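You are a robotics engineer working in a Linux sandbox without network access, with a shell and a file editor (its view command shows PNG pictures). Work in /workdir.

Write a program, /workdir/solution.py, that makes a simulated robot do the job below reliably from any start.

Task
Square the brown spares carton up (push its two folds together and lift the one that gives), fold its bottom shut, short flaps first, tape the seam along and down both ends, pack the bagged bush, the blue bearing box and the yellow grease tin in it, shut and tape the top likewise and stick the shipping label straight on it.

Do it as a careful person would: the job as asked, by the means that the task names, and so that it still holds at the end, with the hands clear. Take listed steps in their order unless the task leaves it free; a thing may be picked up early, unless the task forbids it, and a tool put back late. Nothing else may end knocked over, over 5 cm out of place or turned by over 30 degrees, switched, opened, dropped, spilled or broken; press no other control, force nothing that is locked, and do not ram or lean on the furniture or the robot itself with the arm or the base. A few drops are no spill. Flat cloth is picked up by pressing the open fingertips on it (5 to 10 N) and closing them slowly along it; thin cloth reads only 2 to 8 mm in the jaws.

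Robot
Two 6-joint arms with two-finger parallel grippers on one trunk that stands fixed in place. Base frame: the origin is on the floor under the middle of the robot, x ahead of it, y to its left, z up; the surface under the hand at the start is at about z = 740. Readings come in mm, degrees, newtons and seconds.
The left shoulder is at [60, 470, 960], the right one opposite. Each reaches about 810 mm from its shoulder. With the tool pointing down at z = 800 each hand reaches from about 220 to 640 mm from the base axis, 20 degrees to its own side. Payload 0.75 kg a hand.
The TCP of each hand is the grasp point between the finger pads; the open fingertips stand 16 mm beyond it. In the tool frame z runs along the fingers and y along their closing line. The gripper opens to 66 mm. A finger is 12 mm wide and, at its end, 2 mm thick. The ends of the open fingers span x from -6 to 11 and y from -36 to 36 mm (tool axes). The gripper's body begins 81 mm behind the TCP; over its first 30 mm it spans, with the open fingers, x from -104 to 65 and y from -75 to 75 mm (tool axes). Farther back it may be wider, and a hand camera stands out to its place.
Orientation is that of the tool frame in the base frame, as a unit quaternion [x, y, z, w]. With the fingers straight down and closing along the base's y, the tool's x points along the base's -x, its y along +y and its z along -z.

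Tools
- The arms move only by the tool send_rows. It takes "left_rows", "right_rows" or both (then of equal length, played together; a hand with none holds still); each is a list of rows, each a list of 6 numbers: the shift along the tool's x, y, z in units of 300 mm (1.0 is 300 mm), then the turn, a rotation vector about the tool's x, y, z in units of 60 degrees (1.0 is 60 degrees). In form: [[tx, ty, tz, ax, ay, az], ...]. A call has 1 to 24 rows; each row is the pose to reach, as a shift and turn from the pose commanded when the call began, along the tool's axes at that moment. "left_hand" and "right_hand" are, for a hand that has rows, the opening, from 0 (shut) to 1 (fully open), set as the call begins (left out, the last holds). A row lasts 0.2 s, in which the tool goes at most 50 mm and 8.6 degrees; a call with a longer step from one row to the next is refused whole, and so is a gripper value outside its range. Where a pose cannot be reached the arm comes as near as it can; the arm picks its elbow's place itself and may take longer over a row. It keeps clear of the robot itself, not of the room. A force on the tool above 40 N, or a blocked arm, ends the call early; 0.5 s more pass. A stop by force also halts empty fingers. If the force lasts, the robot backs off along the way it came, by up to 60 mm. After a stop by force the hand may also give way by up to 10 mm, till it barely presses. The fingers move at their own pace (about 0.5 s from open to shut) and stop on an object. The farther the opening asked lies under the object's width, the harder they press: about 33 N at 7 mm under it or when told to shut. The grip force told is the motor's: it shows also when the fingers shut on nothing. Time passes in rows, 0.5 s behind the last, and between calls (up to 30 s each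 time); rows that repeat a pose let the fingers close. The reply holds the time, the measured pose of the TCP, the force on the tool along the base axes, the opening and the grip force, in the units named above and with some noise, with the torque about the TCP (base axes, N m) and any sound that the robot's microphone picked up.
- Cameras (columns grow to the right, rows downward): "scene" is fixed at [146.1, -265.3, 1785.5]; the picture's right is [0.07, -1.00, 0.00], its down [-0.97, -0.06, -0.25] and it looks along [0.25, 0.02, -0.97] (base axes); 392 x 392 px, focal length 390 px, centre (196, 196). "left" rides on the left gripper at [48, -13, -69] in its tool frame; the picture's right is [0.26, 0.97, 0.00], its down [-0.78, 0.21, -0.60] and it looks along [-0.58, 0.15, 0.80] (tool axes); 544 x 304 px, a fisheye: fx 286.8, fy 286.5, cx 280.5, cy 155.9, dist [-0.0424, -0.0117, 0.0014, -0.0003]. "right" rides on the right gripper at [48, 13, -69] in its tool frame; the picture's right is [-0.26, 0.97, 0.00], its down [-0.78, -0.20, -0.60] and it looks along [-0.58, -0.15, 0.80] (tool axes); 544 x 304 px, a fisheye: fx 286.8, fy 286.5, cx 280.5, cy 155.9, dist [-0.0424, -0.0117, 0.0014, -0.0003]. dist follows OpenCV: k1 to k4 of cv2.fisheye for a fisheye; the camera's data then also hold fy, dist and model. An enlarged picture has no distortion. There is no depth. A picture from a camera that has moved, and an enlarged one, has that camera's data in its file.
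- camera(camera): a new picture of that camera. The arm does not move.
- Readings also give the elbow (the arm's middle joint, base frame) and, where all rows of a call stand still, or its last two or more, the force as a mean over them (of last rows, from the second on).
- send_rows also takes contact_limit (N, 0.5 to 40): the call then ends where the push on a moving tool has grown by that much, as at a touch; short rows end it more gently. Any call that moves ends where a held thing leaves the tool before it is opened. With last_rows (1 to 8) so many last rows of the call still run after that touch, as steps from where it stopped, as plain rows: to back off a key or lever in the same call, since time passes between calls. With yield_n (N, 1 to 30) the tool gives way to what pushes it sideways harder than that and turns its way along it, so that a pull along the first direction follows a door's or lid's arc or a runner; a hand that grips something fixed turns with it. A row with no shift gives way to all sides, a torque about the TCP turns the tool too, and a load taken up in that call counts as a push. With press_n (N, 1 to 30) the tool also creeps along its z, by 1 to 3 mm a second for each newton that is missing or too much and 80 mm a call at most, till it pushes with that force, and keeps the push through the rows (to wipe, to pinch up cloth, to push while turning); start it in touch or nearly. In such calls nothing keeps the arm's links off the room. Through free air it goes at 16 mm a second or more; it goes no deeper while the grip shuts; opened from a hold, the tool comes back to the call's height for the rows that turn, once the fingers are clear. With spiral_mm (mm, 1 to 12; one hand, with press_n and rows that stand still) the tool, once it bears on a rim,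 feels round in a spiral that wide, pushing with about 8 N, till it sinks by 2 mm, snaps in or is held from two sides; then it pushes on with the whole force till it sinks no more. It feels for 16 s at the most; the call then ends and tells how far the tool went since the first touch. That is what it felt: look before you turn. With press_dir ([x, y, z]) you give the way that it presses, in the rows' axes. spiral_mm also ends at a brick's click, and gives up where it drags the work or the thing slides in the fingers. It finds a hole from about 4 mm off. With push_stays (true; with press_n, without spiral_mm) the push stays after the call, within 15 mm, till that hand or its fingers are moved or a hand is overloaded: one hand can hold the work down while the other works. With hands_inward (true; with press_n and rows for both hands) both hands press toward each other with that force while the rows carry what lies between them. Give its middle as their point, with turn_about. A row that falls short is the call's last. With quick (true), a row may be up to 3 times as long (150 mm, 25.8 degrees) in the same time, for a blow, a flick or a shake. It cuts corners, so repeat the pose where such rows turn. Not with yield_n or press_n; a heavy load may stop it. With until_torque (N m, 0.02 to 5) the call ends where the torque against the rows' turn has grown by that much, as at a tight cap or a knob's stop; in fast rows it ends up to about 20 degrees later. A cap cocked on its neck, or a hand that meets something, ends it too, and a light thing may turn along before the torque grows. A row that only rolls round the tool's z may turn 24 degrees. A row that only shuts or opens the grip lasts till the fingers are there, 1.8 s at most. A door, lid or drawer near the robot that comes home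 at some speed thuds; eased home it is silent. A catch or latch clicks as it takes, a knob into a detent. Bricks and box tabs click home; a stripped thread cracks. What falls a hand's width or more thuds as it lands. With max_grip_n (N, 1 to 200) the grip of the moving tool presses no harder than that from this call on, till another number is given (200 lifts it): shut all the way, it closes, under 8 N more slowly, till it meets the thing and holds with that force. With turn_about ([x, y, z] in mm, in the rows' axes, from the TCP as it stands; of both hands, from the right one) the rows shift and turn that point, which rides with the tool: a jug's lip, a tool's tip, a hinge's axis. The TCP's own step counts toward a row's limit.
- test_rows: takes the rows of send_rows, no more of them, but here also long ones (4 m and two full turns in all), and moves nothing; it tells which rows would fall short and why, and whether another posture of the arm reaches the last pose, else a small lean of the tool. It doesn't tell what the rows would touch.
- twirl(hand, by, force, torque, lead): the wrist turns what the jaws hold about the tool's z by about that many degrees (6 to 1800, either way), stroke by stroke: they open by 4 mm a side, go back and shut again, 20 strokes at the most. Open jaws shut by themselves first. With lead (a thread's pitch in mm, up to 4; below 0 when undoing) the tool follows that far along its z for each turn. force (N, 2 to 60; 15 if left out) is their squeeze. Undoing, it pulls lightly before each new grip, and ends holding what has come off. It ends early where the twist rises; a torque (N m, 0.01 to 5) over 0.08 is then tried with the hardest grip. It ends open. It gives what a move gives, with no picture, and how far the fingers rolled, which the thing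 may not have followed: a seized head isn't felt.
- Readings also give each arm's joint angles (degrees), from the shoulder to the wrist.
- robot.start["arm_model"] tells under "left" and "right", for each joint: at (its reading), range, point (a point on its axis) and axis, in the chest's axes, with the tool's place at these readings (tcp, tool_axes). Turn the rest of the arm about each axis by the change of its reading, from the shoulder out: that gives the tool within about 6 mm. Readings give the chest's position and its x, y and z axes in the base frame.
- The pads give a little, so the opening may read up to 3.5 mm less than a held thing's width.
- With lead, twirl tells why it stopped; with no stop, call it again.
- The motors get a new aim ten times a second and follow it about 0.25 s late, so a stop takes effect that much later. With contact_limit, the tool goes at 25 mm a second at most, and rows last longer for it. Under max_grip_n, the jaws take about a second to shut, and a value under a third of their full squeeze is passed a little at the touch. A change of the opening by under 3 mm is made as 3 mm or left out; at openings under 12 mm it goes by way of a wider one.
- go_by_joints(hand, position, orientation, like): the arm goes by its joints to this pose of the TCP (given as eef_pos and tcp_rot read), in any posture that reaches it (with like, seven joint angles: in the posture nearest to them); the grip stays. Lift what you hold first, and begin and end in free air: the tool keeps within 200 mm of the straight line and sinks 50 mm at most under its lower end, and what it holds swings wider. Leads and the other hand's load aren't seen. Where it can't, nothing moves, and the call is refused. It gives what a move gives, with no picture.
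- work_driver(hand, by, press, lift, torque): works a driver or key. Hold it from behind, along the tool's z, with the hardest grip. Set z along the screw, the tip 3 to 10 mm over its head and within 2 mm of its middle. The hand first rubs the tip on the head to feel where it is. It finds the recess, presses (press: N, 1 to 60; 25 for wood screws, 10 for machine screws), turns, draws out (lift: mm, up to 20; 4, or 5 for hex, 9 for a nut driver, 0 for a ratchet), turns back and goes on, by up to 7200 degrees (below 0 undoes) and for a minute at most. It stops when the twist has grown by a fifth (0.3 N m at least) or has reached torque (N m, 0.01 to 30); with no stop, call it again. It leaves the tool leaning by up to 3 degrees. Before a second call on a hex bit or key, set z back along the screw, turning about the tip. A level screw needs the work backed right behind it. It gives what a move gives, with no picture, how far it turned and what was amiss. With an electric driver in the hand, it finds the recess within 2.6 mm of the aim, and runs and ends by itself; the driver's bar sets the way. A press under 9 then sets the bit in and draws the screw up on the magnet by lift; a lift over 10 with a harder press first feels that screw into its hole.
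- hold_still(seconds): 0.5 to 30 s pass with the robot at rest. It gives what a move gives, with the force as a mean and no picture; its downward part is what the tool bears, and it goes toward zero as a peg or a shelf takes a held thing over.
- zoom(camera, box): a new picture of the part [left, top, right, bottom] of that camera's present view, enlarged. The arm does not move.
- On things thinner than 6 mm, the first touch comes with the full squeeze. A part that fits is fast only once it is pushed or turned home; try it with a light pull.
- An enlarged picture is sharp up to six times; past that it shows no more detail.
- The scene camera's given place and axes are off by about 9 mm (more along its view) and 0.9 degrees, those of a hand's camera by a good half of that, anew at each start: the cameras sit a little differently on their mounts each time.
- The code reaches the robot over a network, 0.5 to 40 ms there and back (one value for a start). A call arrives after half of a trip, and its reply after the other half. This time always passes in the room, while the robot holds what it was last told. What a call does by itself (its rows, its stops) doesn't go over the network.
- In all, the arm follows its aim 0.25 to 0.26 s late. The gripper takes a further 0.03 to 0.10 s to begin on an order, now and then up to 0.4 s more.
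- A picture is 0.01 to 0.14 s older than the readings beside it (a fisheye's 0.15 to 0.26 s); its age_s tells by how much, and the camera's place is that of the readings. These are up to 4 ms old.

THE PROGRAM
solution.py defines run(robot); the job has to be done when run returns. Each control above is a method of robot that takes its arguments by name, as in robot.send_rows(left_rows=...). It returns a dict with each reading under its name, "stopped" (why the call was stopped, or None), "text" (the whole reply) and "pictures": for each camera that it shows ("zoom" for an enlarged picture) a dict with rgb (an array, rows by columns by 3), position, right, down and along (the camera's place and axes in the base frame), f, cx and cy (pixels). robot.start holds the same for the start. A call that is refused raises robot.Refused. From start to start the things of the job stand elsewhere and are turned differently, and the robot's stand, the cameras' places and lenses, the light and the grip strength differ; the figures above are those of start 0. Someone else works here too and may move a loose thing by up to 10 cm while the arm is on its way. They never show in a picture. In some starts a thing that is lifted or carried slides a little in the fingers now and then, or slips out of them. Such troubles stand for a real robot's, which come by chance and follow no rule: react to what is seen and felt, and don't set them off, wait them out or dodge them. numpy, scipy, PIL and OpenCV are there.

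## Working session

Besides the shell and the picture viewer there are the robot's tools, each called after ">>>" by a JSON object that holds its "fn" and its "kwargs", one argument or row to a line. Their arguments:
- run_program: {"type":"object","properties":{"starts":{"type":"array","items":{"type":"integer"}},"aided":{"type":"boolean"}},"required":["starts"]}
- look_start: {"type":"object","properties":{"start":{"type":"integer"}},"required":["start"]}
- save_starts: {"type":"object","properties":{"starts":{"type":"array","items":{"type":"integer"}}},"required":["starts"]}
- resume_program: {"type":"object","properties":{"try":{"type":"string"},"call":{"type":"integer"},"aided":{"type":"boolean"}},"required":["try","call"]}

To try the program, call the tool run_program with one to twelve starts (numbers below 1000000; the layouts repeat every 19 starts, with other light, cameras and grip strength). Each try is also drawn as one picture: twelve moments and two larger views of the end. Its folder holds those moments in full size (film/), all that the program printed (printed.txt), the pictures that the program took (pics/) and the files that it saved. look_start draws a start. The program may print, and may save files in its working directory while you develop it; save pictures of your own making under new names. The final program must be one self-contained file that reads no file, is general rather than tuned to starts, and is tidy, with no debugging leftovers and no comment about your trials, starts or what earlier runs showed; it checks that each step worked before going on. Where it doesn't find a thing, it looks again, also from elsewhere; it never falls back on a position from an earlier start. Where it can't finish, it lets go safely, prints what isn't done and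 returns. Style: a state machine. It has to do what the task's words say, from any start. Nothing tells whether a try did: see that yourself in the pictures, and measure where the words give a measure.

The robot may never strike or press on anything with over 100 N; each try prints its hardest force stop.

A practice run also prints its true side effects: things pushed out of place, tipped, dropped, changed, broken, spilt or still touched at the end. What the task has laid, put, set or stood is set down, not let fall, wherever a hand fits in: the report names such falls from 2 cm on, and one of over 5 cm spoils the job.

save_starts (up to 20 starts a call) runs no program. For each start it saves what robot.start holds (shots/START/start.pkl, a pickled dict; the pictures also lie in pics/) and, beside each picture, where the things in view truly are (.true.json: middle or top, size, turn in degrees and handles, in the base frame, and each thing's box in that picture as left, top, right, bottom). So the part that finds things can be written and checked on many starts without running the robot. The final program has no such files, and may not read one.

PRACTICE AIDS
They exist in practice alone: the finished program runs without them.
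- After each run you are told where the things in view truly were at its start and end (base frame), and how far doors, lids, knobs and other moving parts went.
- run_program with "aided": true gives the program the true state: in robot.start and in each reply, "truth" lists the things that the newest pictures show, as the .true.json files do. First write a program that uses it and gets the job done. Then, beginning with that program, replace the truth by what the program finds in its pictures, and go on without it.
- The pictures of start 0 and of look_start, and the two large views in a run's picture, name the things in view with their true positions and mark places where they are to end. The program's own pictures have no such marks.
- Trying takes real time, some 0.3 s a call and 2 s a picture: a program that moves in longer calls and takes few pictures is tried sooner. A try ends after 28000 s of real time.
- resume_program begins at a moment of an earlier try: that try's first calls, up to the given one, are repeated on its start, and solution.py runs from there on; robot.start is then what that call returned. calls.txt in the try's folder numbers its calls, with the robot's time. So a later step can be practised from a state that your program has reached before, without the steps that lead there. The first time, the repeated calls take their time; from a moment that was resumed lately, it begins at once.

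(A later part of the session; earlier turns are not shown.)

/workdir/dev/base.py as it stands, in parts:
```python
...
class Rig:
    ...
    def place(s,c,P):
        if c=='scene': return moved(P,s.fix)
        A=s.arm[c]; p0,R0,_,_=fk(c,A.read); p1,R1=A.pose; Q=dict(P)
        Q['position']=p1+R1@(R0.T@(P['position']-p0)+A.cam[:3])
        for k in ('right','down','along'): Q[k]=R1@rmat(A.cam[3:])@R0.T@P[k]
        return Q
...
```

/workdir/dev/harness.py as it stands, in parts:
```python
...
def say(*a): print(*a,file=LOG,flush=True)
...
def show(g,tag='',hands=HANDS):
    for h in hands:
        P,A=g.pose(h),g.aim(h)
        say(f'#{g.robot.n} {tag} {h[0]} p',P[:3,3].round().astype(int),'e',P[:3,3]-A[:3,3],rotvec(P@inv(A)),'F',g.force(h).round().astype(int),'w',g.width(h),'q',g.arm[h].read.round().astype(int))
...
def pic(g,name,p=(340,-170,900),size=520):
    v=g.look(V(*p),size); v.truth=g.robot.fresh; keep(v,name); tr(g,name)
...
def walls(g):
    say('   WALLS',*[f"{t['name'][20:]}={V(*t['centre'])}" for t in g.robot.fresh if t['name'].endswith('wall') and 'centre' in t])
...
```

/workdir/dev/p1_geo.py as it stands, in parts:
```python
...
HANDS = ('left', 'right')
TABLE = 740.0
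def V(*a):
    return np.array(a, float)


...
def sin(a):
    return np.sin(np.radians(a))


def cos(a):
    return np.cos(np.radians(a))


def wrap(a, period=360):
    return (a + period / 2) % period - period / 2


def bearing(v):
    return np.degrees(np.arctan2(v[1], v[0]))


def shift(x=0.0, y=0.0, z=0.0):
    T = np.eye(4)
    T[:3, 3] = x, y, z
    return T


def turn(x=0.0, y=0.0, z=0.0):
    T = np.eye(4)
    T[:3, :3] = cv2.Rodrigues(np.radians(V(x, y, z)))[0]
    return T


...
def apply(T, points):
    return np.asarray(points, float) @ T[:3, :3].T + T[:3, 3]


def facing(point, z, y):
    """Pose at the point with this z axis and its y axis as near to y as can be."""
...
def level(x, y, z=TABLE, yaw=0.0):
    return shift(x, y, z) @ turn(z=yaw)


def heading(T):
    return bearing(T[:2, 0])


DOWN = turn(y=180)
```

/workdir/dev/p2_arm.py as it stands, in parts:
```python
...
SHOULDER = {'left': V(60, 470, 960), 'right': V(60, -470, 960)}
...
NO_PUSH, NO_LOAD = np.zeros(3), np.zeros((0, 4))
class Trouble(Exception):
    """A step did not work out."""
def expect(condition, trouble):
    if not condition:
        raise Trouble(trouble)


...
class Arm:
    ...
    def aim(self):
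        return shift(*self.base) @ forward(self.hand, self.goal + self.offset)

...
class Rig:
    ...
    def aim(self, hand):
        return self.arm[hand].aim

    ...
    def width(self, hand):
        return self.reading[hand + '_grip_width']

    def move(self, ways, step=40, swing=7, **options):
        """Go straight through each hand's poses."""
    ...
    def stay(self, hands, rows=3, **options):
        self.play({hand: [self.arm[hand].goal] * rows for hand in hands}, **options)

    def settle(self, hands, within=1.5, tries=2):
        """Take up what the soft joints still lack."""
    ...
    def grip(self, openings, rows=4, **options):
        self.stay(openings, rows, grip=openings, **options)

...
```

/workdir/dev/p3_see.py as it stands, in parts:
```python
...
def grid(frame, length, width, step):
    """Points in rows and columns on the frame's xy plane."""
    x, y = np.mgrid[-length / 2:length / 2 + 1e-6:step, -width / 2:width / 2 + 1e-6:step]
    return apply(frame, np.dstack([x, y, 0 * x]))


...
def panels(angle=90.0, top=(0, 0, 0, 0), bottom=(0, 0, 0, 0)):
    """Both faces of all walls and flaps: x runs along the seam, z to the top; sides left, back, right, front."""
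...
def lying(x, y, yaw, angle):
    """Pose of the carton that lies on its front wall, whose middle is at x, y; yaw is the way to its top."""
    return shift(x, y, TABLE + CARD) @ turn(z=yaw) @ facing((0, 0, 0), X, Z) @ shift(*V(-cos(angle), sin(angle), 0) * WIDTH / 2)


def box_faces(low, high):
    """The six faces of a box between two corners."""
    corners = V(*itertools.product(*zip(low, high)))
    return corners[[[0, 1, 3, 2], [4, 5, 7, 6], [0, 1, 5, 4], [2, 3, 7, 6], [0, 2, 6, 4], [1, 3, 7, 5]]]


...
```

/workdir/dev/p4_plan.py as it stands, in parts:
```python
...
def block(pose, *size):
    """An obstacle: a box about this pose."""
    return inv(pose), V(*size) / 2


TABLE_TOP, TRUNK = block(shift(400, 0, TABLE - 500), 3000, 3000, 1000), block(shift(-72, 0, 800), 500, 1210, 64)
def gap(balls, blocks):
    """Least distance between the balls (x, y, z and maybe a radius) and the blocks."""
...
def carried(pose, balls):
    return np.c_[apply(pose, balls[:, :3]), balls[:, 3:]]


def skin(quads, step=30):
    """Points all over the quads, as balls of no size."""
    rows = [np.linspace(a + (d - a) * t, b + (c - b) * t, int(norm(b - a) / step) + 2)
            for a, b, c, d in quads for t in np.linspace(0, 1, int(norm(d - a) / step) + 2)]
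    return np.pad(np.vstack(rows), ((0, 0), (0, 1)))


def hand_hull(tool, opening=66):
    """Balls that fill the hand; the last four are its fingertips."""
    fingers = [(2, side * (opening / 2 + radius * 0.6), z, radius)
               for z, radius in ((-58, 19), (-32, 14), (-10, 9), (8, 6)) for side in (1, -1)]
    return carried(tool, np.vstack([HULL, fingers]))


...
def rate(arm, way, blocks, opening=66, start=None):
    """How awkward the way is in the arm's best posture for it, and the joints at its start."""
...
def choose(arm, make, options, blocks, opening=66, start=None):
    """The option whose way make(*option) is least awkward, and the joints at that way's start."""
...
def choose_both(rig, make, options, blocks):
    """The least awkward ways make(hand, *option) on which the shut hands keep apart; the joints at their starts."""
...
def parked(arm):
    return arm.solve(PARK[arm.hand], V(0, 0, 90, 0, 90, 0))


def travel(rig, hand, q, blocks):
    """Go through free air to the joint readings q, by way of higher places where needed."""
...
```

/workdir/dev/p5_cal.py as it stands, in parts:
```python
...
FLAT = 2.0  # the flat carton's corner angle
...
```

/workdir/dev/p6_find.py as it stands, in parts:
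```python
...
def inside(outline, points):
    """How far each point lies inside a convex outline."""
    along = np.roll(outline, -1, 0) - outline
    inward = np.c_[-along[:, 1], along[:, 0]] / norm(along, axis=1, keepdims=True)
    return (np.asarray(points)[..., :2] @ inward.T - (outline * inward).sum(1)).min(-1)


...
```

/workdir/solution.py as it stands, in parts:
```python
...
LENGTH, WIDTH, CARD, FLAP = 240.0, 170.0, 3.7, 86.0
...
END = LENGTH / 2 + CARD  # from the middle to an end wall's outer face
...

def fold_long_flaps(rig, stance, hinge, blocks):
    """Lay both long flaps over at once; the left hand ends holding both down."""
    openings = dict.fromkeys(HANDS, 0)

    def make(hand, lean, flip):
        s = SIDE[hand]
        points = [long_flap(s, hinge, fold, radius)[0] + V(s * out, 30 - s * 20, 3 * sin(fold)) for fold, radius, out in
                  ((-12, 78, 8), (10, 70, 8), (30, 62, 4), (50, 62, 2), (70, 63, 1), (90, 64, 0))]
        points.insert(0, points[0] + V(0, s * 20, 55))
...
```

```bash
cd /workdir; cat > dev/p7_act.py <<'E'


# ---------------------------------------------------------------- squaring the carton
# The flat carton's frame lies on the table under its front wall's middle. Its folds are at y = 120 and y = -290.

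SIDE = {'left': 1, 'right': -1}
LEFT_FOLD, RIGHT_FOLD = LENGTH / 2, -LENGTH / 2 - WIDTH
FOLD_FINGER = V(-5.4, 0, 5)  # where the right hand's fingers meet their fold
OVERBEND = 135.0  # the corner angle from which the carton springs back to square


def tips_at(point, along, closing):
    """The pose whose fingertips have their middle at the point."""
    return facing(point, along, closing) @ shift(-3, 0, -16)


def flat_frame(place):
    return level(*place[:2], TABLE, place[2])


def tube_block(place, angle):
    low, high = -LENGTH / 2 - WIDTH * max(cos(angle), 0), LENGTH / 2 - WIDTH * min(cos(angle), 0)
    height = WIDTH * sin(angle) + 2 * CARD
    return block(flat_frame(place) @ shift(0, (low + high) / 2, height / 2), 2 * OPEN_END, high - low + 2 * CARD, height)


def stop_at(flat, y, z, lean=24):
    """The left fingertips as a stop for the left fold."""
    return flat @ shift(0, y, z) @ turn(x=-lean) @ turn(z=-90) @ DOWN @ shift(2, 0, -16)


def pusher_at(flat, y, z, lean=0):
    """The right fingers against the right fold."""
    return flat @ shift(0, y, z) @ turn(x=lean) @ turn(z=90) @ DOWN @ shift(*-FOLD_FINGER)


def pusher_on_arc(flat, angle):
    """The right fingers against the right fold of the carton that is open by this angle."""
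    return pusher_at(flat, -LENGTH / 2 - WIDTH * cos(angle), WIDTH * sin(angle) + 2 * CARD,
                     np.interp(angle, [40, 80, 110, OVERBEND], [0, -25, -25, -30]))


def squaring_ways(flat, slide):
    """Each hand's way in outline, where the half open carton is slid this far to the right."""
    pushed, slid = flat @ shift(y=8), flat @ shift(y=8 - slide)
    return {'left': [stop_at(flat, LEFT_FOLD + 25, 140), stop_at(flat, LEFT_FOLD + 5, 12), stop_at(pushed, LEFT_FOLD, 8),
                     stop_at(slid, LEFT_FOLD, 8, 24 + slide / 15), stop_at(slid, LEFT_FOLD + 55, 110, 24 + slide / 15)],
            'right': [pusher_at(flat, RIGHT_FOLD - 25, 180), pusher_at(flat, RIGHT_FOLD - 12, 14), pusher_on_arc(pushed, 45),
                      *(pusher_on_arc(slid, angle) for angle in (45, 80, 110, OVERBEND))]}


def squaring_sweep(place, slide):
    """Balls that fill the room which carton and hands take in the squaring."""
    flat, slid = flat_frame(place), flat_frame(place) @ shift(y=8 - slide)
    frames = [(flat, FLAT), (flat @ shift(y=8), 45), (slid, 45), (slid, 90), (slid, OVERBEND)]
    ways = squaring_ways(flat, slide)
    return np.vstack([carried(frame @ TUBES[angle][0], TUBES[angle][1]) for frame, angle in frames]
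                     + [hand_hull(T, 36) for T in ways['left'][1:4] + ways['right'][1:2]])


TUBES = {angle: (shift(z=-TABLE) @ lying(0, 0, 0, angle), skin(panels(angle).reshape(4, 2, 3, 4, 3)[:, 1].reshape(-1, 4, 3), 45))
         for angle in (FLAT, 45, 90, OVERBEND)}


def drag_sweep(place, goal):
    pose, points = TUBES[FLAT]
    return np.vstack([carried(flat_frame(place + (goal - place) * t) @ pose, points) for t in (0.2, 0.4, 0.6, 0.8)])


def plan_squaring(rig, place, table, blocks):
    """Where the flat carton has to be dragged for the squaring, and how far it is then slid when half open."""
    blocks, pose, points = [TRUNK, *blocks], *TUBES[FLAT]
    at_first = min(gap(carried(flat_frame(place) @ pose, points), blocks), 15)
    options = []
    for goal in [place] + [V(*goal) for goal in itertools.product(range(300, 441, 20), range(-260, -39, 20), {-12, 0, 12, place[2]})]:
        flat = flat_frame(goal)
        if (norm((apply(flat, Y * LEFT_FOLD) - SHOULDER['left'])[:2]) < 650 and inside(table, carried(flat @ pose, points)).min() > -25
                and gap(drag_sweep(place, goal), blocks) > at_first - 5):
            effort = 40 * (goal is not place) + norm(goal[:2] - place[:2]) / 2 + 2 * abs(goal[2] - place[2])
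            options += [(effort + slide / 4, goal, slide) for slide in (0, 45, 90, 135)]
    best = np.inf, None
    for effort, goal, slide in sorted(options, key=lambda option: option[0]):
        room = gap(squaring_sweep(goal, slide), blocks) if effort < best[0] - 50 else 0
        if room > 6 and effort + 3 * max(0, 25 - room) < best[0] - 50:
            cost = effort + 3 * max(0, 25 - room) + sum(rate(rig.arm[hand], way, blocks, 36)[0]
                                                        for hand, way in squaring_ways(flat_frame(goal), slide).items()) / 2
            if cost < best[0]:
                best = cost, (goal, slide)
                note = round(room), round(cost)  # DEV
    expect(best[1], 'there is no room to square the carton')
    say('PLAN', place, '->', *best[1], 'room, cost', note)  # DEV
    return best[1]


def drag_flat(rig, place, goal, blocks):
    """Press the right fingertips on the flat carton and draw it towards the goal."""
    start, end = (flat_frame(p) @ shift(0, -WIDTH / 2, 12) for p in (place, place + (goal - place) * V(1.1, 1.1, 1.25)))

    def make(lean, roll):
        return [frame @ tips_at(Z * z, V(sin(lean), 0, -cos(lean)), V(sin(roll), cos(roll), 0))
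                for frame, z in ((start, 80), (start, 15), (start, 0), (end, 0), (end, 20), (end, 80))]

    option, q = choose(rig.arm['right'], make, itertools.product((0, 20), (0, 180)), blocks)
    way = make(*option)
    travel(rig, 'right', q, blocks)
    rig.move({'right': way[1]}, grip={'right': 66})
    rig.move({'right': way[2]}, step=6)
    rig.stay(['right'], push={'right': -8 * Z})
    rig.move({'right': [way[3]] * 3}, step=8, swing=2)
    show(rig, 'dragged', ['right'])  # DEV
    rig.move({'right': way[4]}, step=8, push={'right': NO_PUSH})
    rig.move({'right': way[5]})


def pop_open(rig, flat):
    """Push the flat carton's folds together and lift the right one; returns its frame as the fingers felt it."""
    def corner(hand):
        return apply(inv(flat) @ rig.pose(hand), V(-2, 0, 16) if hand == 'left' else FOLD_FINGER)

    def together(force, down):
        return {hand: flat[:3, :3] @ V(0, -SIDE[hand] * force, -down[i]) for i, hand in enumerate(HANDS)}

    rig.move({'left': stop_at(flat, LEFT_FOLD + 5, 14), 'right': pusher_at(flat, RIGHT_FOLD - 12, 24)}, step=25, grip=dict.fromkeys(HANDS, 36))
    rig.settle(HANDS)
    rig.move({'left': stop_at(flat, LEFT_FOLD + 5, 2), 'right': pusher_at(flat, RIGHT_FOLD - 12, 14)}, step=4)
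    floor = min(corner('left')[2] - 1, 5)
    rig.move({'left': stop_at(flat, LEFT_FOLD + 5, floor), 'right': pusher_at(flat, RIGHT_FOLD + 13, 14)}, step=4, push={'left': -6 * Z})
    left, right = (corner(hand)[1] for hand in HANDS)
    say('   folds', corner('left'), corner('right'))  # DEV
    rig.move({'left': [stop_at(flat, left, floor)] * 4, 'right': pusher_at(flat, right, 14)}, push=together(8, (6, 0)))
    rig.move({'right': pusher_at(flat, right, 28)}, step=6)
    rig.stay(HANDS, 6, push=together(20, (7, 1)))
    say('   20N', corner('left'), corner('right'))  # DEV
    rig.move({'right': pusher_at(flat, right + 3, 74)}, step=6)
    for force in (24, 27, 30):
        say('   up', corner('left'), corner('right'))  # DEV
        if corner('left')[1] - corner('right')[1] < left - right - 13:
            return flat @ shift(y=right - RIGHT_FOLD)
        rig.stay(HANDS, 2, push=together(force, (6, force / 7)))
    raise Trouble('neither fold of the carton gives')


def square_carton(rig, place, angle, slide, blocks):
    """Open the carton that lies at this corner angle and bend it past square, so that it stays; returns its new place."""
    flat = flat_frame(place)
    for hand, way in squaring_ways(flat, slide).items():
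        travel(rig, hand, choose(rig.arm[hand], lambda: way, [()], blocks, 36)[1], blocks + [tube_block(place, angle)])

    def toward(force, down=0):
        return flat[:3, :3] @ V(0, force, -down)

    def arc(first, last):
        return [pusher_on_arc(flat, a) for a in np.linspace(first, last, int(abs(last - first) / 7) + 2)[1:]]

    if angle < 15:
        flat, angle = pop_open(rig, flat), 25
        rig.move({'left': [rig.aim('left')] * 2, 'right': pusher_on_arc(flat, angle)}, push={'left': toward(-5, 6), 'right': toward(5, 1)})
    else:
        rig.move({'left': stop_at(flat, LEFT_FOLD + 8, 10), 'right': shift(*toward(-25)) @ pusher_on_arc(flat, angle)},
                 step=20, grip=dict.fromkeys(HANDS, 36))
    middle = max(angle, 45)
    rig.move({'left': stop_at(flat, LEFT_FOLD, 6), 'right': arc(angle, middle)}, step=15, push={'left': toward(-2), 'right': toward(2)})
    flat, lean = flat @ shift(y=-slide), 24 + slide / 15
    rig.move({'left': stop_at(flat, LEFT_FOLD, 8, lean), 'right': pusher_on_arc(flat, middle)}, step=12)
    rig.move({'right': arc(middle, 80)}, step=15, push={'right': toward(3)})
    rig.stay(['right'], push={'right': toward(3, 7)})
    show(rig, '80')  # DEV
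    rig.move({'left': stop_at(flat, LEFT_FOLD + 55, 110, lean)}, step=20, push={'left': NO_PUSH})
    travel(rig, 'left', parked(rig.arm['left']), blocks + [tube_block(V(*flat[:2, 3], place[2]), 80)])
    rig.move({'right': arc(80, 100)}, step=15)
    rig.move({'right': arc(100, OVERBEND)}, step=15, push={'right': toward(1, 3)})
    rig.stay(['right'], 6, push={'right': toward(14, 24)})
    show(rig, 'pressed', ['right'])  # DEV
    rig.stay(['right'], push={'right': toward(1, 3)})
    rig.move({'right': arc(OVERBEND, 45)}, step=12, push={'right': NO_PUSH})
    return V(*flat[:2, 3], place[2])


# ---------------------------------------------------------------- handling the squared carton

def carton_block(stance, height):
    return block(stance @ shift(z=height / 2), 2 * BACK, 2 * END, height)


def open_carton(stance, height):
    """The walls with their upright flaps, as obstacles."""
    middle = stance @ shift(z=height / 2)
    return [block(middle @ shift(*side * V(x, y)), *size, height) for side in (1, -1)
            for x, y, size in (((WIDTH + CARD) / 2, 0, (CARD, LENGTH)), (0, (LENGTH + CARD) / 2, (WIDTH, CARD)))]


def work_room(stance):
    """Points that fill the room which the work at the standing carton takes on the table."""
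    return grid(stance @ shift(z=20), 2 * BACK + 30, 2 * END + 110, 20).reshape(-1, 3)


def plan_stance(table, blocks):
    """Where both hands work best at the standing carton."""
    def cost(x, y, yaw):
        stance = level(x, y, TABLE, yaw)
        points = grid(stance @ shift(z=50), 2 * BACK, 2 * END, 11).reshape(-1, 3)
        return (np.hypot(x - 350, y + 185) + 3 * abs(yaw - 30) + 5 * max(0, 35 - gap(points, [TRUNK, *blocks]))
                + 5 * max(0, 15 - gap(work_room(stance), blocks)) + 5 * max(0, 15 - inside(table, points).min()))

    x, y, yaw = min(itertools.product(range(330, 431, 10), range(-265, -164, 10), (24, 30, 36)), key=lambda option: cost(*option))
    say('STANCE plan', x, y, yaw, round(cost(x, y, yaw)))  # DEV
    return level(x, y, TABLE, yaw)


def turn_carton(rig, start, end, extents, angle, spot, blocks):
    """Squeeze the carton by its end walls, turn it about its length and set it down at the stance end.

    The right hand's two fingertips turn it; the left hand's shut fingers roll along as its bearing.
    The carton stands at the stance start and reaches this far back, down and up from its walls' middle;
    the hands take it at the spot, given as x and z from that middle."""
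    back, down, up = extents
    points = skin(box_faces((-back, -END, -down), (back, END, up)))
    shares, swing = np.linspace(0, 1, max(int(abs(angle) / 15), 3) + 1), wrap(heading(end) - heading(start))
    frames = []
    for t in shares:
        T = level(*start[:2, 3] * (1 - t) + end[:2, 3] * t, 0, heading(start) + swing * t) @ turn(y=angle * t)
        T[2, 3] = TABLE - carried(T, points)[:, 2].min()
        frames.append(T)
    lifts = [next((lift for lift in range(20, 110, 10) if gap(carried(shift(z=lift) @ T, points), [TRUNK, *blocks]) > 12), 20) for T in frames]
    lifts = np.maximum(ndimage.maximum_filter1d(lifts, 3) - 10, np.maximum(lifts, 20 + 10 * sin(180 * shares)))
    say('   lifts', lifts)  # DEV
    frames, shares = frames[:1] + [shift(z=lift) @ T for lift, T in zip(lifts, frames)] + frames[-1:], np.r_[0, shares, 1]

    def whole(hand, way):
        before, after = (shift(*frames[i][:3, 1] * SIDE[hand] * 25) @ way[i] for i in (0, -1))
        return [shift(z=70) @ before, before] + way + [after, shift(z=70) @ after]

    def bearing_way(lean, aside, roll):
        hand = turn(z=heading(start) + swing / 2 + aside) @ facing((0, 0, -2), V(0, -cos(lean), -sin(lean)), X)
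        return whole('left', [shift(*apply(T, V(spot[0], END + 3 * sin(lean), spot[1]))) @ hand @ turn(z=roll - angle * t) @ shift(-3, 0, -16)
                              for T, t in zip(frames, shares)])

    def turning_way(roll, first, last, flip):
        leans = first + (last - first) * shares
        return whole('right', [T @ tips_at(V(spot[0], -END - 5 * abs(sin(lean)), spot[1]),
                                           Y * cos(lean) - V(sin(roll), 0, cos(roll)) * sin(lean), flip * V(cos(roll), 0, -sin(roll)))
                               for T, lean in zip(frames, leans)])

    if angle > 135:
        turnings = [(roll, first, -last, flip) for roll in (0, -15, 15) for first, last in ((15, 25), (25, 30)) for flip in (1, -1)]
    else:
        turnings = [(roll - angle / 2, lean, lean, flip) for roll in (15, 0, -15) for lean in (15, 23, 30) for flip in (1, -1)]
    bearings = itertools.product((22, 30), (0, -15), range(0, 360, 45))
    openings, ways, joints = {'left': 0, 'right': 50}, {}, {}
    for hand, make, options in (('left', bearing_way, bearings), ('right', turning_way, turnings)):
        option, joints[hand] = choose(rig.arm[hand], make, options, blocks, openings[hand])
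        ways[hand] = make(*option)
    rig.grip(openings, 2)
    for hand in HANDS:
        travel(rig, hand, joints[hand], blocks + [block(start @ shift(z=(down + up) / 2), 2 * back, 2 * END, down + up)])

    def squeeze(stance, force):
        return {hand: -SIDE[hand] * force * stance[:3, 1] for hand in HANDS}

    rig.move({hand: ways[hand][1] for hand in HANDS})
    rig.move({hand: ways[hand][2] for hand in HANDS}, step=8)
    rig.stay(HANDS, 4, push=squeeze(start, 14))
    show(rig, 'squeeze')  # DEV
    span = sum(SIDE[hand] * (rig.pose(hand) - rig.aim(hand))[:3, 3] @ start[:3, 1] for hand in HANDS)
    expect(abs(span) < 16, 'the hands do not feel the carton between them')
    rig.move({hand: ways[hand][3:-3] for hand in HANDS}, step=16, swing=4.5, push=squeeze(end, 14))
    show(rig, 'turned'); pic(rig, 't'); walls(rig); say('   want', apply(frames[-2], V([0, 121.85, 0], [0, -121.85, 0])).ravel())  # DEV
    rig.move({hand: shift(z=-2) @ ways[hand][-3] for hand in HANDS}, step=6)
    rig.stay(HANDS, 2, push=squeeze(end, 0))
    rig.move({hand: ways[hand][-2:] for hand in HANDS}, step=20)


# ---------------------------------------------------------------- the flaps
# top is the height of the carton's upper face once its flaps are shut.

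def short_flap(side, top, fold, radius):
    """A point on a short flap's outer face, and the way into that face."""
    normal = V(0, side * cos(fold), sin(fold))
    return V(0, side * (LENGTH / 2 - radius * sin(fold)), top - 2 * CARD + radius * cos(fold)) + CARD * normal, -normal


def long_flap(side, top, fold, radius):
    """A point on a long flap's outer face, and the way into that face."""
    normal = V(side * cos(fold), 0, sin(fold))
    return V(side * (WIDTH / 2 - radius * sin(fold)), 0, top - CARD + radius * cos(fold)) + CARD * normal, -normal


def upright_flaps(stance, top):
    return [block(stance @ shift(side * (WIDTH + CARD) / 2, 0, top - CARD + FLAP / 2), CARD, LENGTH - 6, FLAP) for side in (1, -1)]


def fold_short_flaps(rig, stance, top, blocks):
    """Lay both short flaps over at once, so that their pushes cancel."""
    ways = {}
    rig.grip(dict.fromkeys(HANDS, 30), 2)
    for hand, side in SIDE.items():
        def make(lean, flip):
            points = [short_flap(side, top, fold, 70 - fold / 20)[0] + V(0, side * 5 * cos(fold), 5 * sin(lean) * sin(fold))
                      for fold in (-15, 10, 30, 50, 70, 90)]
            way = [stance @ tips_at(point, V(0, -side * sin(lean), -cos(lean)), flip * side * X) for point in points]
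            return [shift(z=50) @ way[0]] + way + way[-2:1:-1] + [shift(*stance[:3, 1] * side * 30 + Z * 70) @ way[2]]

        option, q = choose(rig.arm[hand], make, [(30, 1), (40, 1), (50, 1), (15, -1), (25, -1), (35, -1)], blocks, 30)
        ways[hand] = make(*option)
        travel(rig, hand, q, blocks + [carton_block(stance, top + FLAP)])

    def push(fold, force):
        return {hand: force * stance[:3, :3] @ short_flap(side, top, fold, 0)[1] for hand, side in SIDE.items()}

    rig.move({hand: ways[hand][1] for hand in HANDS})
    rig.move({hand: ways[hand][2] for hand in HANDS}, step=12, push=push(10, 3))
    rig.move({hand: ways[hand][3:7] for hand in HANDS}, step=13, push=push(90, 4.5))
    show(rig, 'shorts')  # DEV
    rig.move({hand: ways[hand][7:] for hand in HANDS}, step=30, push=push(0, 0))


def crease_short_flap(rig, stance, top, side, blocks):
    """Pinch a short flap against its wall with the right hand, so that it springs back only to level."""
    def pose(inner, opening, flip):
        return stance @ tips_at(V(0, inner[1] + side * (opening / 2 + 1), inner[2]), -Z, flip * Y)

    def make(flip):
        points = [short_flap(side, top, fold, 54)[0] for fold in (35, 50, 70, 90)]
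        way = [pose(point, 66, flip) for point in [points[0] + 35 * Z] + points[1:]]
        way += [pose(V(0, side * (END + room - opening - 1), top - 2 * CARD - depth), opening, flip)
                for opening, room, depth in ((66, 4, 15), (48, 3, 26), (30, 1, 28), (11, 0, 28))]
        return way + [way[-2], shift(z=140) @ way[-2]]

    option, q = choose(rig.arm['right'], make, [(1,), (-1,)], blocks)
    way = make(*option)
    travel(rig, 'right', q, blocks + [carton_block(stance, top + 33)] + upright_flaps(stance, top))
    rig.grip({'right': 66}, 2)
    rig.move({'right': way[1:5]}, step=10, push={'right': -5 * Z})
    show(rig, 'down', ['right'])  # DEV
    for T, opening, force in zip(way[5:8], (48, 30, 0), (5, 2, 0)):
        with suppress(Trouble):  # a flap that gives in the jaws counts as a lost load
            rig.move({'right': T}, step=6, grip={'right': opening}, push={'right': -force * Z})
    if rig.width('right') > 12:
        rig.grip({'right': 0})
    show(rig, 'pinch', ['right'])  # DEV
    pinched = rig.width('right')
    rig.move({'right': way[8:]}, step=20, grip={'right': 40})
    expect(4.5 < pinched < 13, 'the short flap was not pinched to its wall')


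def seam_hold(stance, top, lift=0.0, lean=48):
    """The left hand with a fingertip on each long flap."""
    return stance @ tips_at(V(0, 85, top + 3 + lift), V(0, -sin(lean), -cos(lean)), X)


def fold_long_flaps(rig, stance, top, blocks):
    """Lay both long flaps over at once; the left hand ends holding both down."""
    def make(hand, lean):
        side = SIDE[hand]
        points = [long_flap(side, top, fold, radius)[0] + V(side * out, 30 - side * 20, 3 * sin(fold)) for fold, radius, out in
                  ((-12, 78, 8), (10, 70, 8), (30, 62, 4), (50, 62, 2), (70, 63, 1), (90, 64, 0))]
        points.insert(0, points[0] + V(0, side * 20, 55))
        if hand == 'left':
            points += points[5:2:-1] + [V(x, y, top + z) for x, y, z in ((50, 70, 95), (14, 85, 80), (14, 85, 30), (0, 85, 3))]
        return [stance @ tips_at(point, V(0, -side * sin(lean), -cos(lean)), side * X) for point in points]

    ways, joints = choose_both(rig, make, {'left': [(43,), (48,), (55,)], 'right': [(48,), (55,), (62,)]}, blocks)
    rig.grip(dict.fromkeys(HANDS, 0), 2)
    for hand in HANDS:
        travel(rig, hand, joints[hand], blocks + [carton_block(stance, top + FLAP)])

    def push(fold, force):
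        return {hand: force * stance[:3, :3] @ long_flap(side, top, fold, 0)[1] - 5 * cos(fold) * Z for hand, side in SIDE.items()}

    rig.move({hand: ways[hand][1] for hand in HANDS})
    rig.move({hand: ways[hand][2] for hand in HANDS}, step=12, push=push(10, 5))
    rig.move({hand: ways[hand][3:5] for hand in HANDS}, step=12, push=push(50, 7))
    rig.move({hand: ways[hand][5:7] for hand in HANDS}, step=12, push=push(90, 8))
    show(rig, 'longs')  # DEV
    rig.move({'left': ways['left'][7:12]}, step=25, push={'left': NO_PUSH})
    rig.move({'left': ways['left'][11:12] * 2 + ways['left'][12:]}, step=12, grip={'left': 66})
    rig.stay(['left'], push={'left': -12 * Z})
    rig.move({'right': shift(*stance[:3, :3] @ V(-50, -50, 80)) @ rig.aim('right')}, push={'right': NO_PUSH})
    show(rig, 'hold')  # DEV
    expect(rig.pose('left')[2, 3] - rig.aim('left')[2, 3] < 9, 'the long flaps do not lie flat')
E
python3 - <<'E'
s=open('/workdir/dev/p7_act.py').read()
a=s.index("def seam_hold("); b=s.index("def fold_long_flaps(")
open('/workdir/dev/p7_act.py','w').write(s[:a]+s[b:])
E
cut -c1-200 runs/039_start13/log.txt | tail -12; echo; cut -c1-200 runs/041_start13/log.txt | tail -12;  echo; cut -c1-200 runs/049_start13/log.txt | tail -22
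```

```text
resumed 672.9
0.03 ok [-19.7  -0.2 110.3  -5.7  73.2 147.4] [ 363.6 -593.8  961.7] 21.6 134.5
0.2 ok [-15.4  -3.2 114.2 -11.6  52.4 126.8] [ 416.7 -599.   966.3] 23.5 135.6
  STOP #77 stopped (right hand): the held thing left the tool; the commanded pose is now the measured one
0.4 the right arm was stopped: stopped (right hand): the held thing left the tool; the commanded pose is now the measured one
0.55 ok [ -6.7  -9.  122.7 -27.    9.5  87.2] [ 507.8 -537.8 1034. ] 0.0 137.8
0.7 ok [ -3.1 -11.4 126.3 -29.1  -8.7  65.3] [ 520.1 -481.7 1075.5] 0.0 138.9
0.85 ok [  0.1 -13.8 130.2 -35.8 -27.7  48.4] [ 507.2 -415.8 1116.7] 0.0 140.0
1 ok [  4.  -16.5 133.7 -41.3 -45.2  30.2] [ 467.  -349.9 1153.3] 0.0 141.1

# 103 [-160.  -55.    5.] roller [   3.8 -163.9  -53.2] F [ 0.1 -0.1 -2.6] T [1.  0.2 0.5] w 21.8 L [  2.  97. 206.] [-0. -0. 12.]
# 104 [-137.  -55.    5.] roller [   1.9 -139.3  -51.3] F [ 2.9 -0.1 -3.5] T [1.5 0.1 0.2] w 21.8 L [  2.  97. 206.] [-0.  0. 11.]
# 105 [-135.7  -55.     5. ] roller [   2.6 -132.6  -50.3] F [ 3.3 -1.2 -4.1] T [-1.8 -0.9 -0.5] w 21.8 L [  2.  97. 206.] [ 0.  1. 12.]
# 106 [-135.7   -3.     5. ] roller [   1.2 -129.7    0. ] F [ 0.7 -0.9 -4.7] T [ 0.5 -1.3  0.1] w 21.8 L [  2.  97. 206.] [ 0. -0. 12.]
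# 107 [-123.7   12.     8. ] roller [   1.  -120.2   14.5] F [ 0.2 -1.  -5.9] T [ 1.2 -1.1  0.3] w 21.8 L [  2.  97. 206.] [ 1. -0. 12.]
   INHAND scene mid [ 2.7  5.  -4.1] handle [ 3.1  4.4 -2.1] roller~ [ 2.1  5.8 -7. ] w 21.8 28.4 q [ 27. -20. 115.  -3.  29.  -5.]
   TRUTH bs carton@[ 279 -219  876] y-59.0 t90 bbf=90 btf=0 bw=92 fbf=90 ftf=1 lbf=90 ltf=-0 lw=88 rbf=90 red tape gun@[ 440 -309 1091] y-45.0 t92
# 111 [-110.   12.   10.] roller [  -0.6 -111.3   14. ] F [ 2.8 -0.  -2.9] T [ 1.6 -0.5  0.1] w 21.8 L [  2.  97. 206.] [ 0.  0. 12.]
# 112 [10. 12. 15.] roller [-0.5  3.2  9.8] F [-0.9 -2.7  1.4] T [-0.6  0.6  0.7] w 21.8 L [  2.  98. 205.] [-1. -0. 12.]
   INHAND scene mid [ 2.9  4.6 -5.1] handle [ 2.5  4.4 -2.5] roller~ [ 3.4  4.9 -8.9] w 21.8 28.3 q [ 62. -12. 108. -50.  46.  45.]
   TRUTH cs carton@[ 279 -219  876] y-59.0 t90 bbf=90 btf=0 bw=92 fbf=90 ftf=1 lbf=90 ltf=-0 lw=88 rbf=90 red tape gun@[ 365 -182 1090] y-54.0 t91
CHECKPOINT mid call 115 t 158.6

      z 8 felt 2.2
# 129 [141.9 -35.   62. ] roller [ 6.9 89.8 -9.4] F [1.2 0.1 0.3] T [-0.   0.4 -1. ] w 0.0 L [ 74.  92. 215.] [ 2. -0.  5.]
      z -9 felt 2.6
# 130 [141.9 -62.   62. ] roller [  4.4  87.  -36.1] F [0.6 1.  1.4] T [-0.   0.1 -0.7] w 0.0 L [ 74.  92. 215.] [ 2. -0.  4.]
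      z -36 felt 2.5
   INHAND none 0.0
CHECKPOINT wall call 133 t 195.6
# 135 [148.2 -55.   22. ] roller [  3.3 128.6 -46.8] F [1.6 3.4 0.7] T [-0.6 -0.4 -0.8] w 0.0 L [ 75.  92. 215.] [2. 1. 5.]
# 137 [175. -55.  55.] roller [  0.9 169.8 -46.9] F [-2.1 -3.5  0. ] T [0.5 0.1 0.7] w 0.0 L [ 75.  92. 214.] [2. 0. 4.]
   TRUTH as carton@[ 277 -220  876] y-59.0 t90 bbf=66 btf=-1 bw=92 fbf=53 ftf=2 lbf=90 ltf=-0 lw=88 rbf=90 rw=88
# 140 [165. -20.  45.] roller [  0.3 159.1 -12.6] F [2.5 4.5 0.1] T [-0.9 -0.5 -0.6] w 0.0 L [ 75.  92. 214.] [2. 0. 4.]
   TRUTH bs carton@[ 277 -220  876] y-59.0 t90 bbf=66 btf=-1 bw=92 fbf=53 ftf=2 lbf=90 ltf=-0 lw=88 rbf=90 rw=88
# 143 [165.  10.  40.] roller [ -1.3 155.9  15. ] F [ 0.7  1.5 -0.5] T [-0.6  0.2 -0.5] w 0.0 L [ 75.  92. 214.] [ 1. -0.  4.]
   TRUTH cs carton@[ 277 -220  876] y-59.0 t90 bbf=66 btf=-1 bw=92 fbf=53 ftf=2 lbf=90 ltf=-0 lw=88 rbf=90 rw=88
# 146 [165.  50.  30.] roller [ -0.5 155.1  53. ] F [ 0.6  1.6 -0.7] T [-0.3  0.2 -0.7] w 0.0 L [ 75.  92. 214.] [ 2. -0.  4.]
   TRUTH ds carton@[ 277 -220  876] y-59.0 t90 bbf=66 btf=-1 bw=92 fbf=53 ftf=2 lbf=90 ltf=-0 lw=88 rbf=90 rw=88
   INHAND none 0.0
#156 down r p [ 365 -591  756] e [-3.4 -2.2 -2.4] [-0.   0.3 -0.1] F [-1  1  1] w 0.0 q [-36  23 144 115  26  21]
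   TRUTH back carton@[ 277 -220  876] y-59.0 t90 bbf=66 btf=-1 bw=92 fbf=53 ftf=2 lbf=90 ltf=-0 lw=88 rbf=90 rw=88
CHOSE left [30.  0.] 3 [68. 15. 86.  4. 65.  0.]
   TRUTH top carton@[ 276 -221  876] y-58.0 t90
CHECKPOINT taped call 166 t 250.0
```

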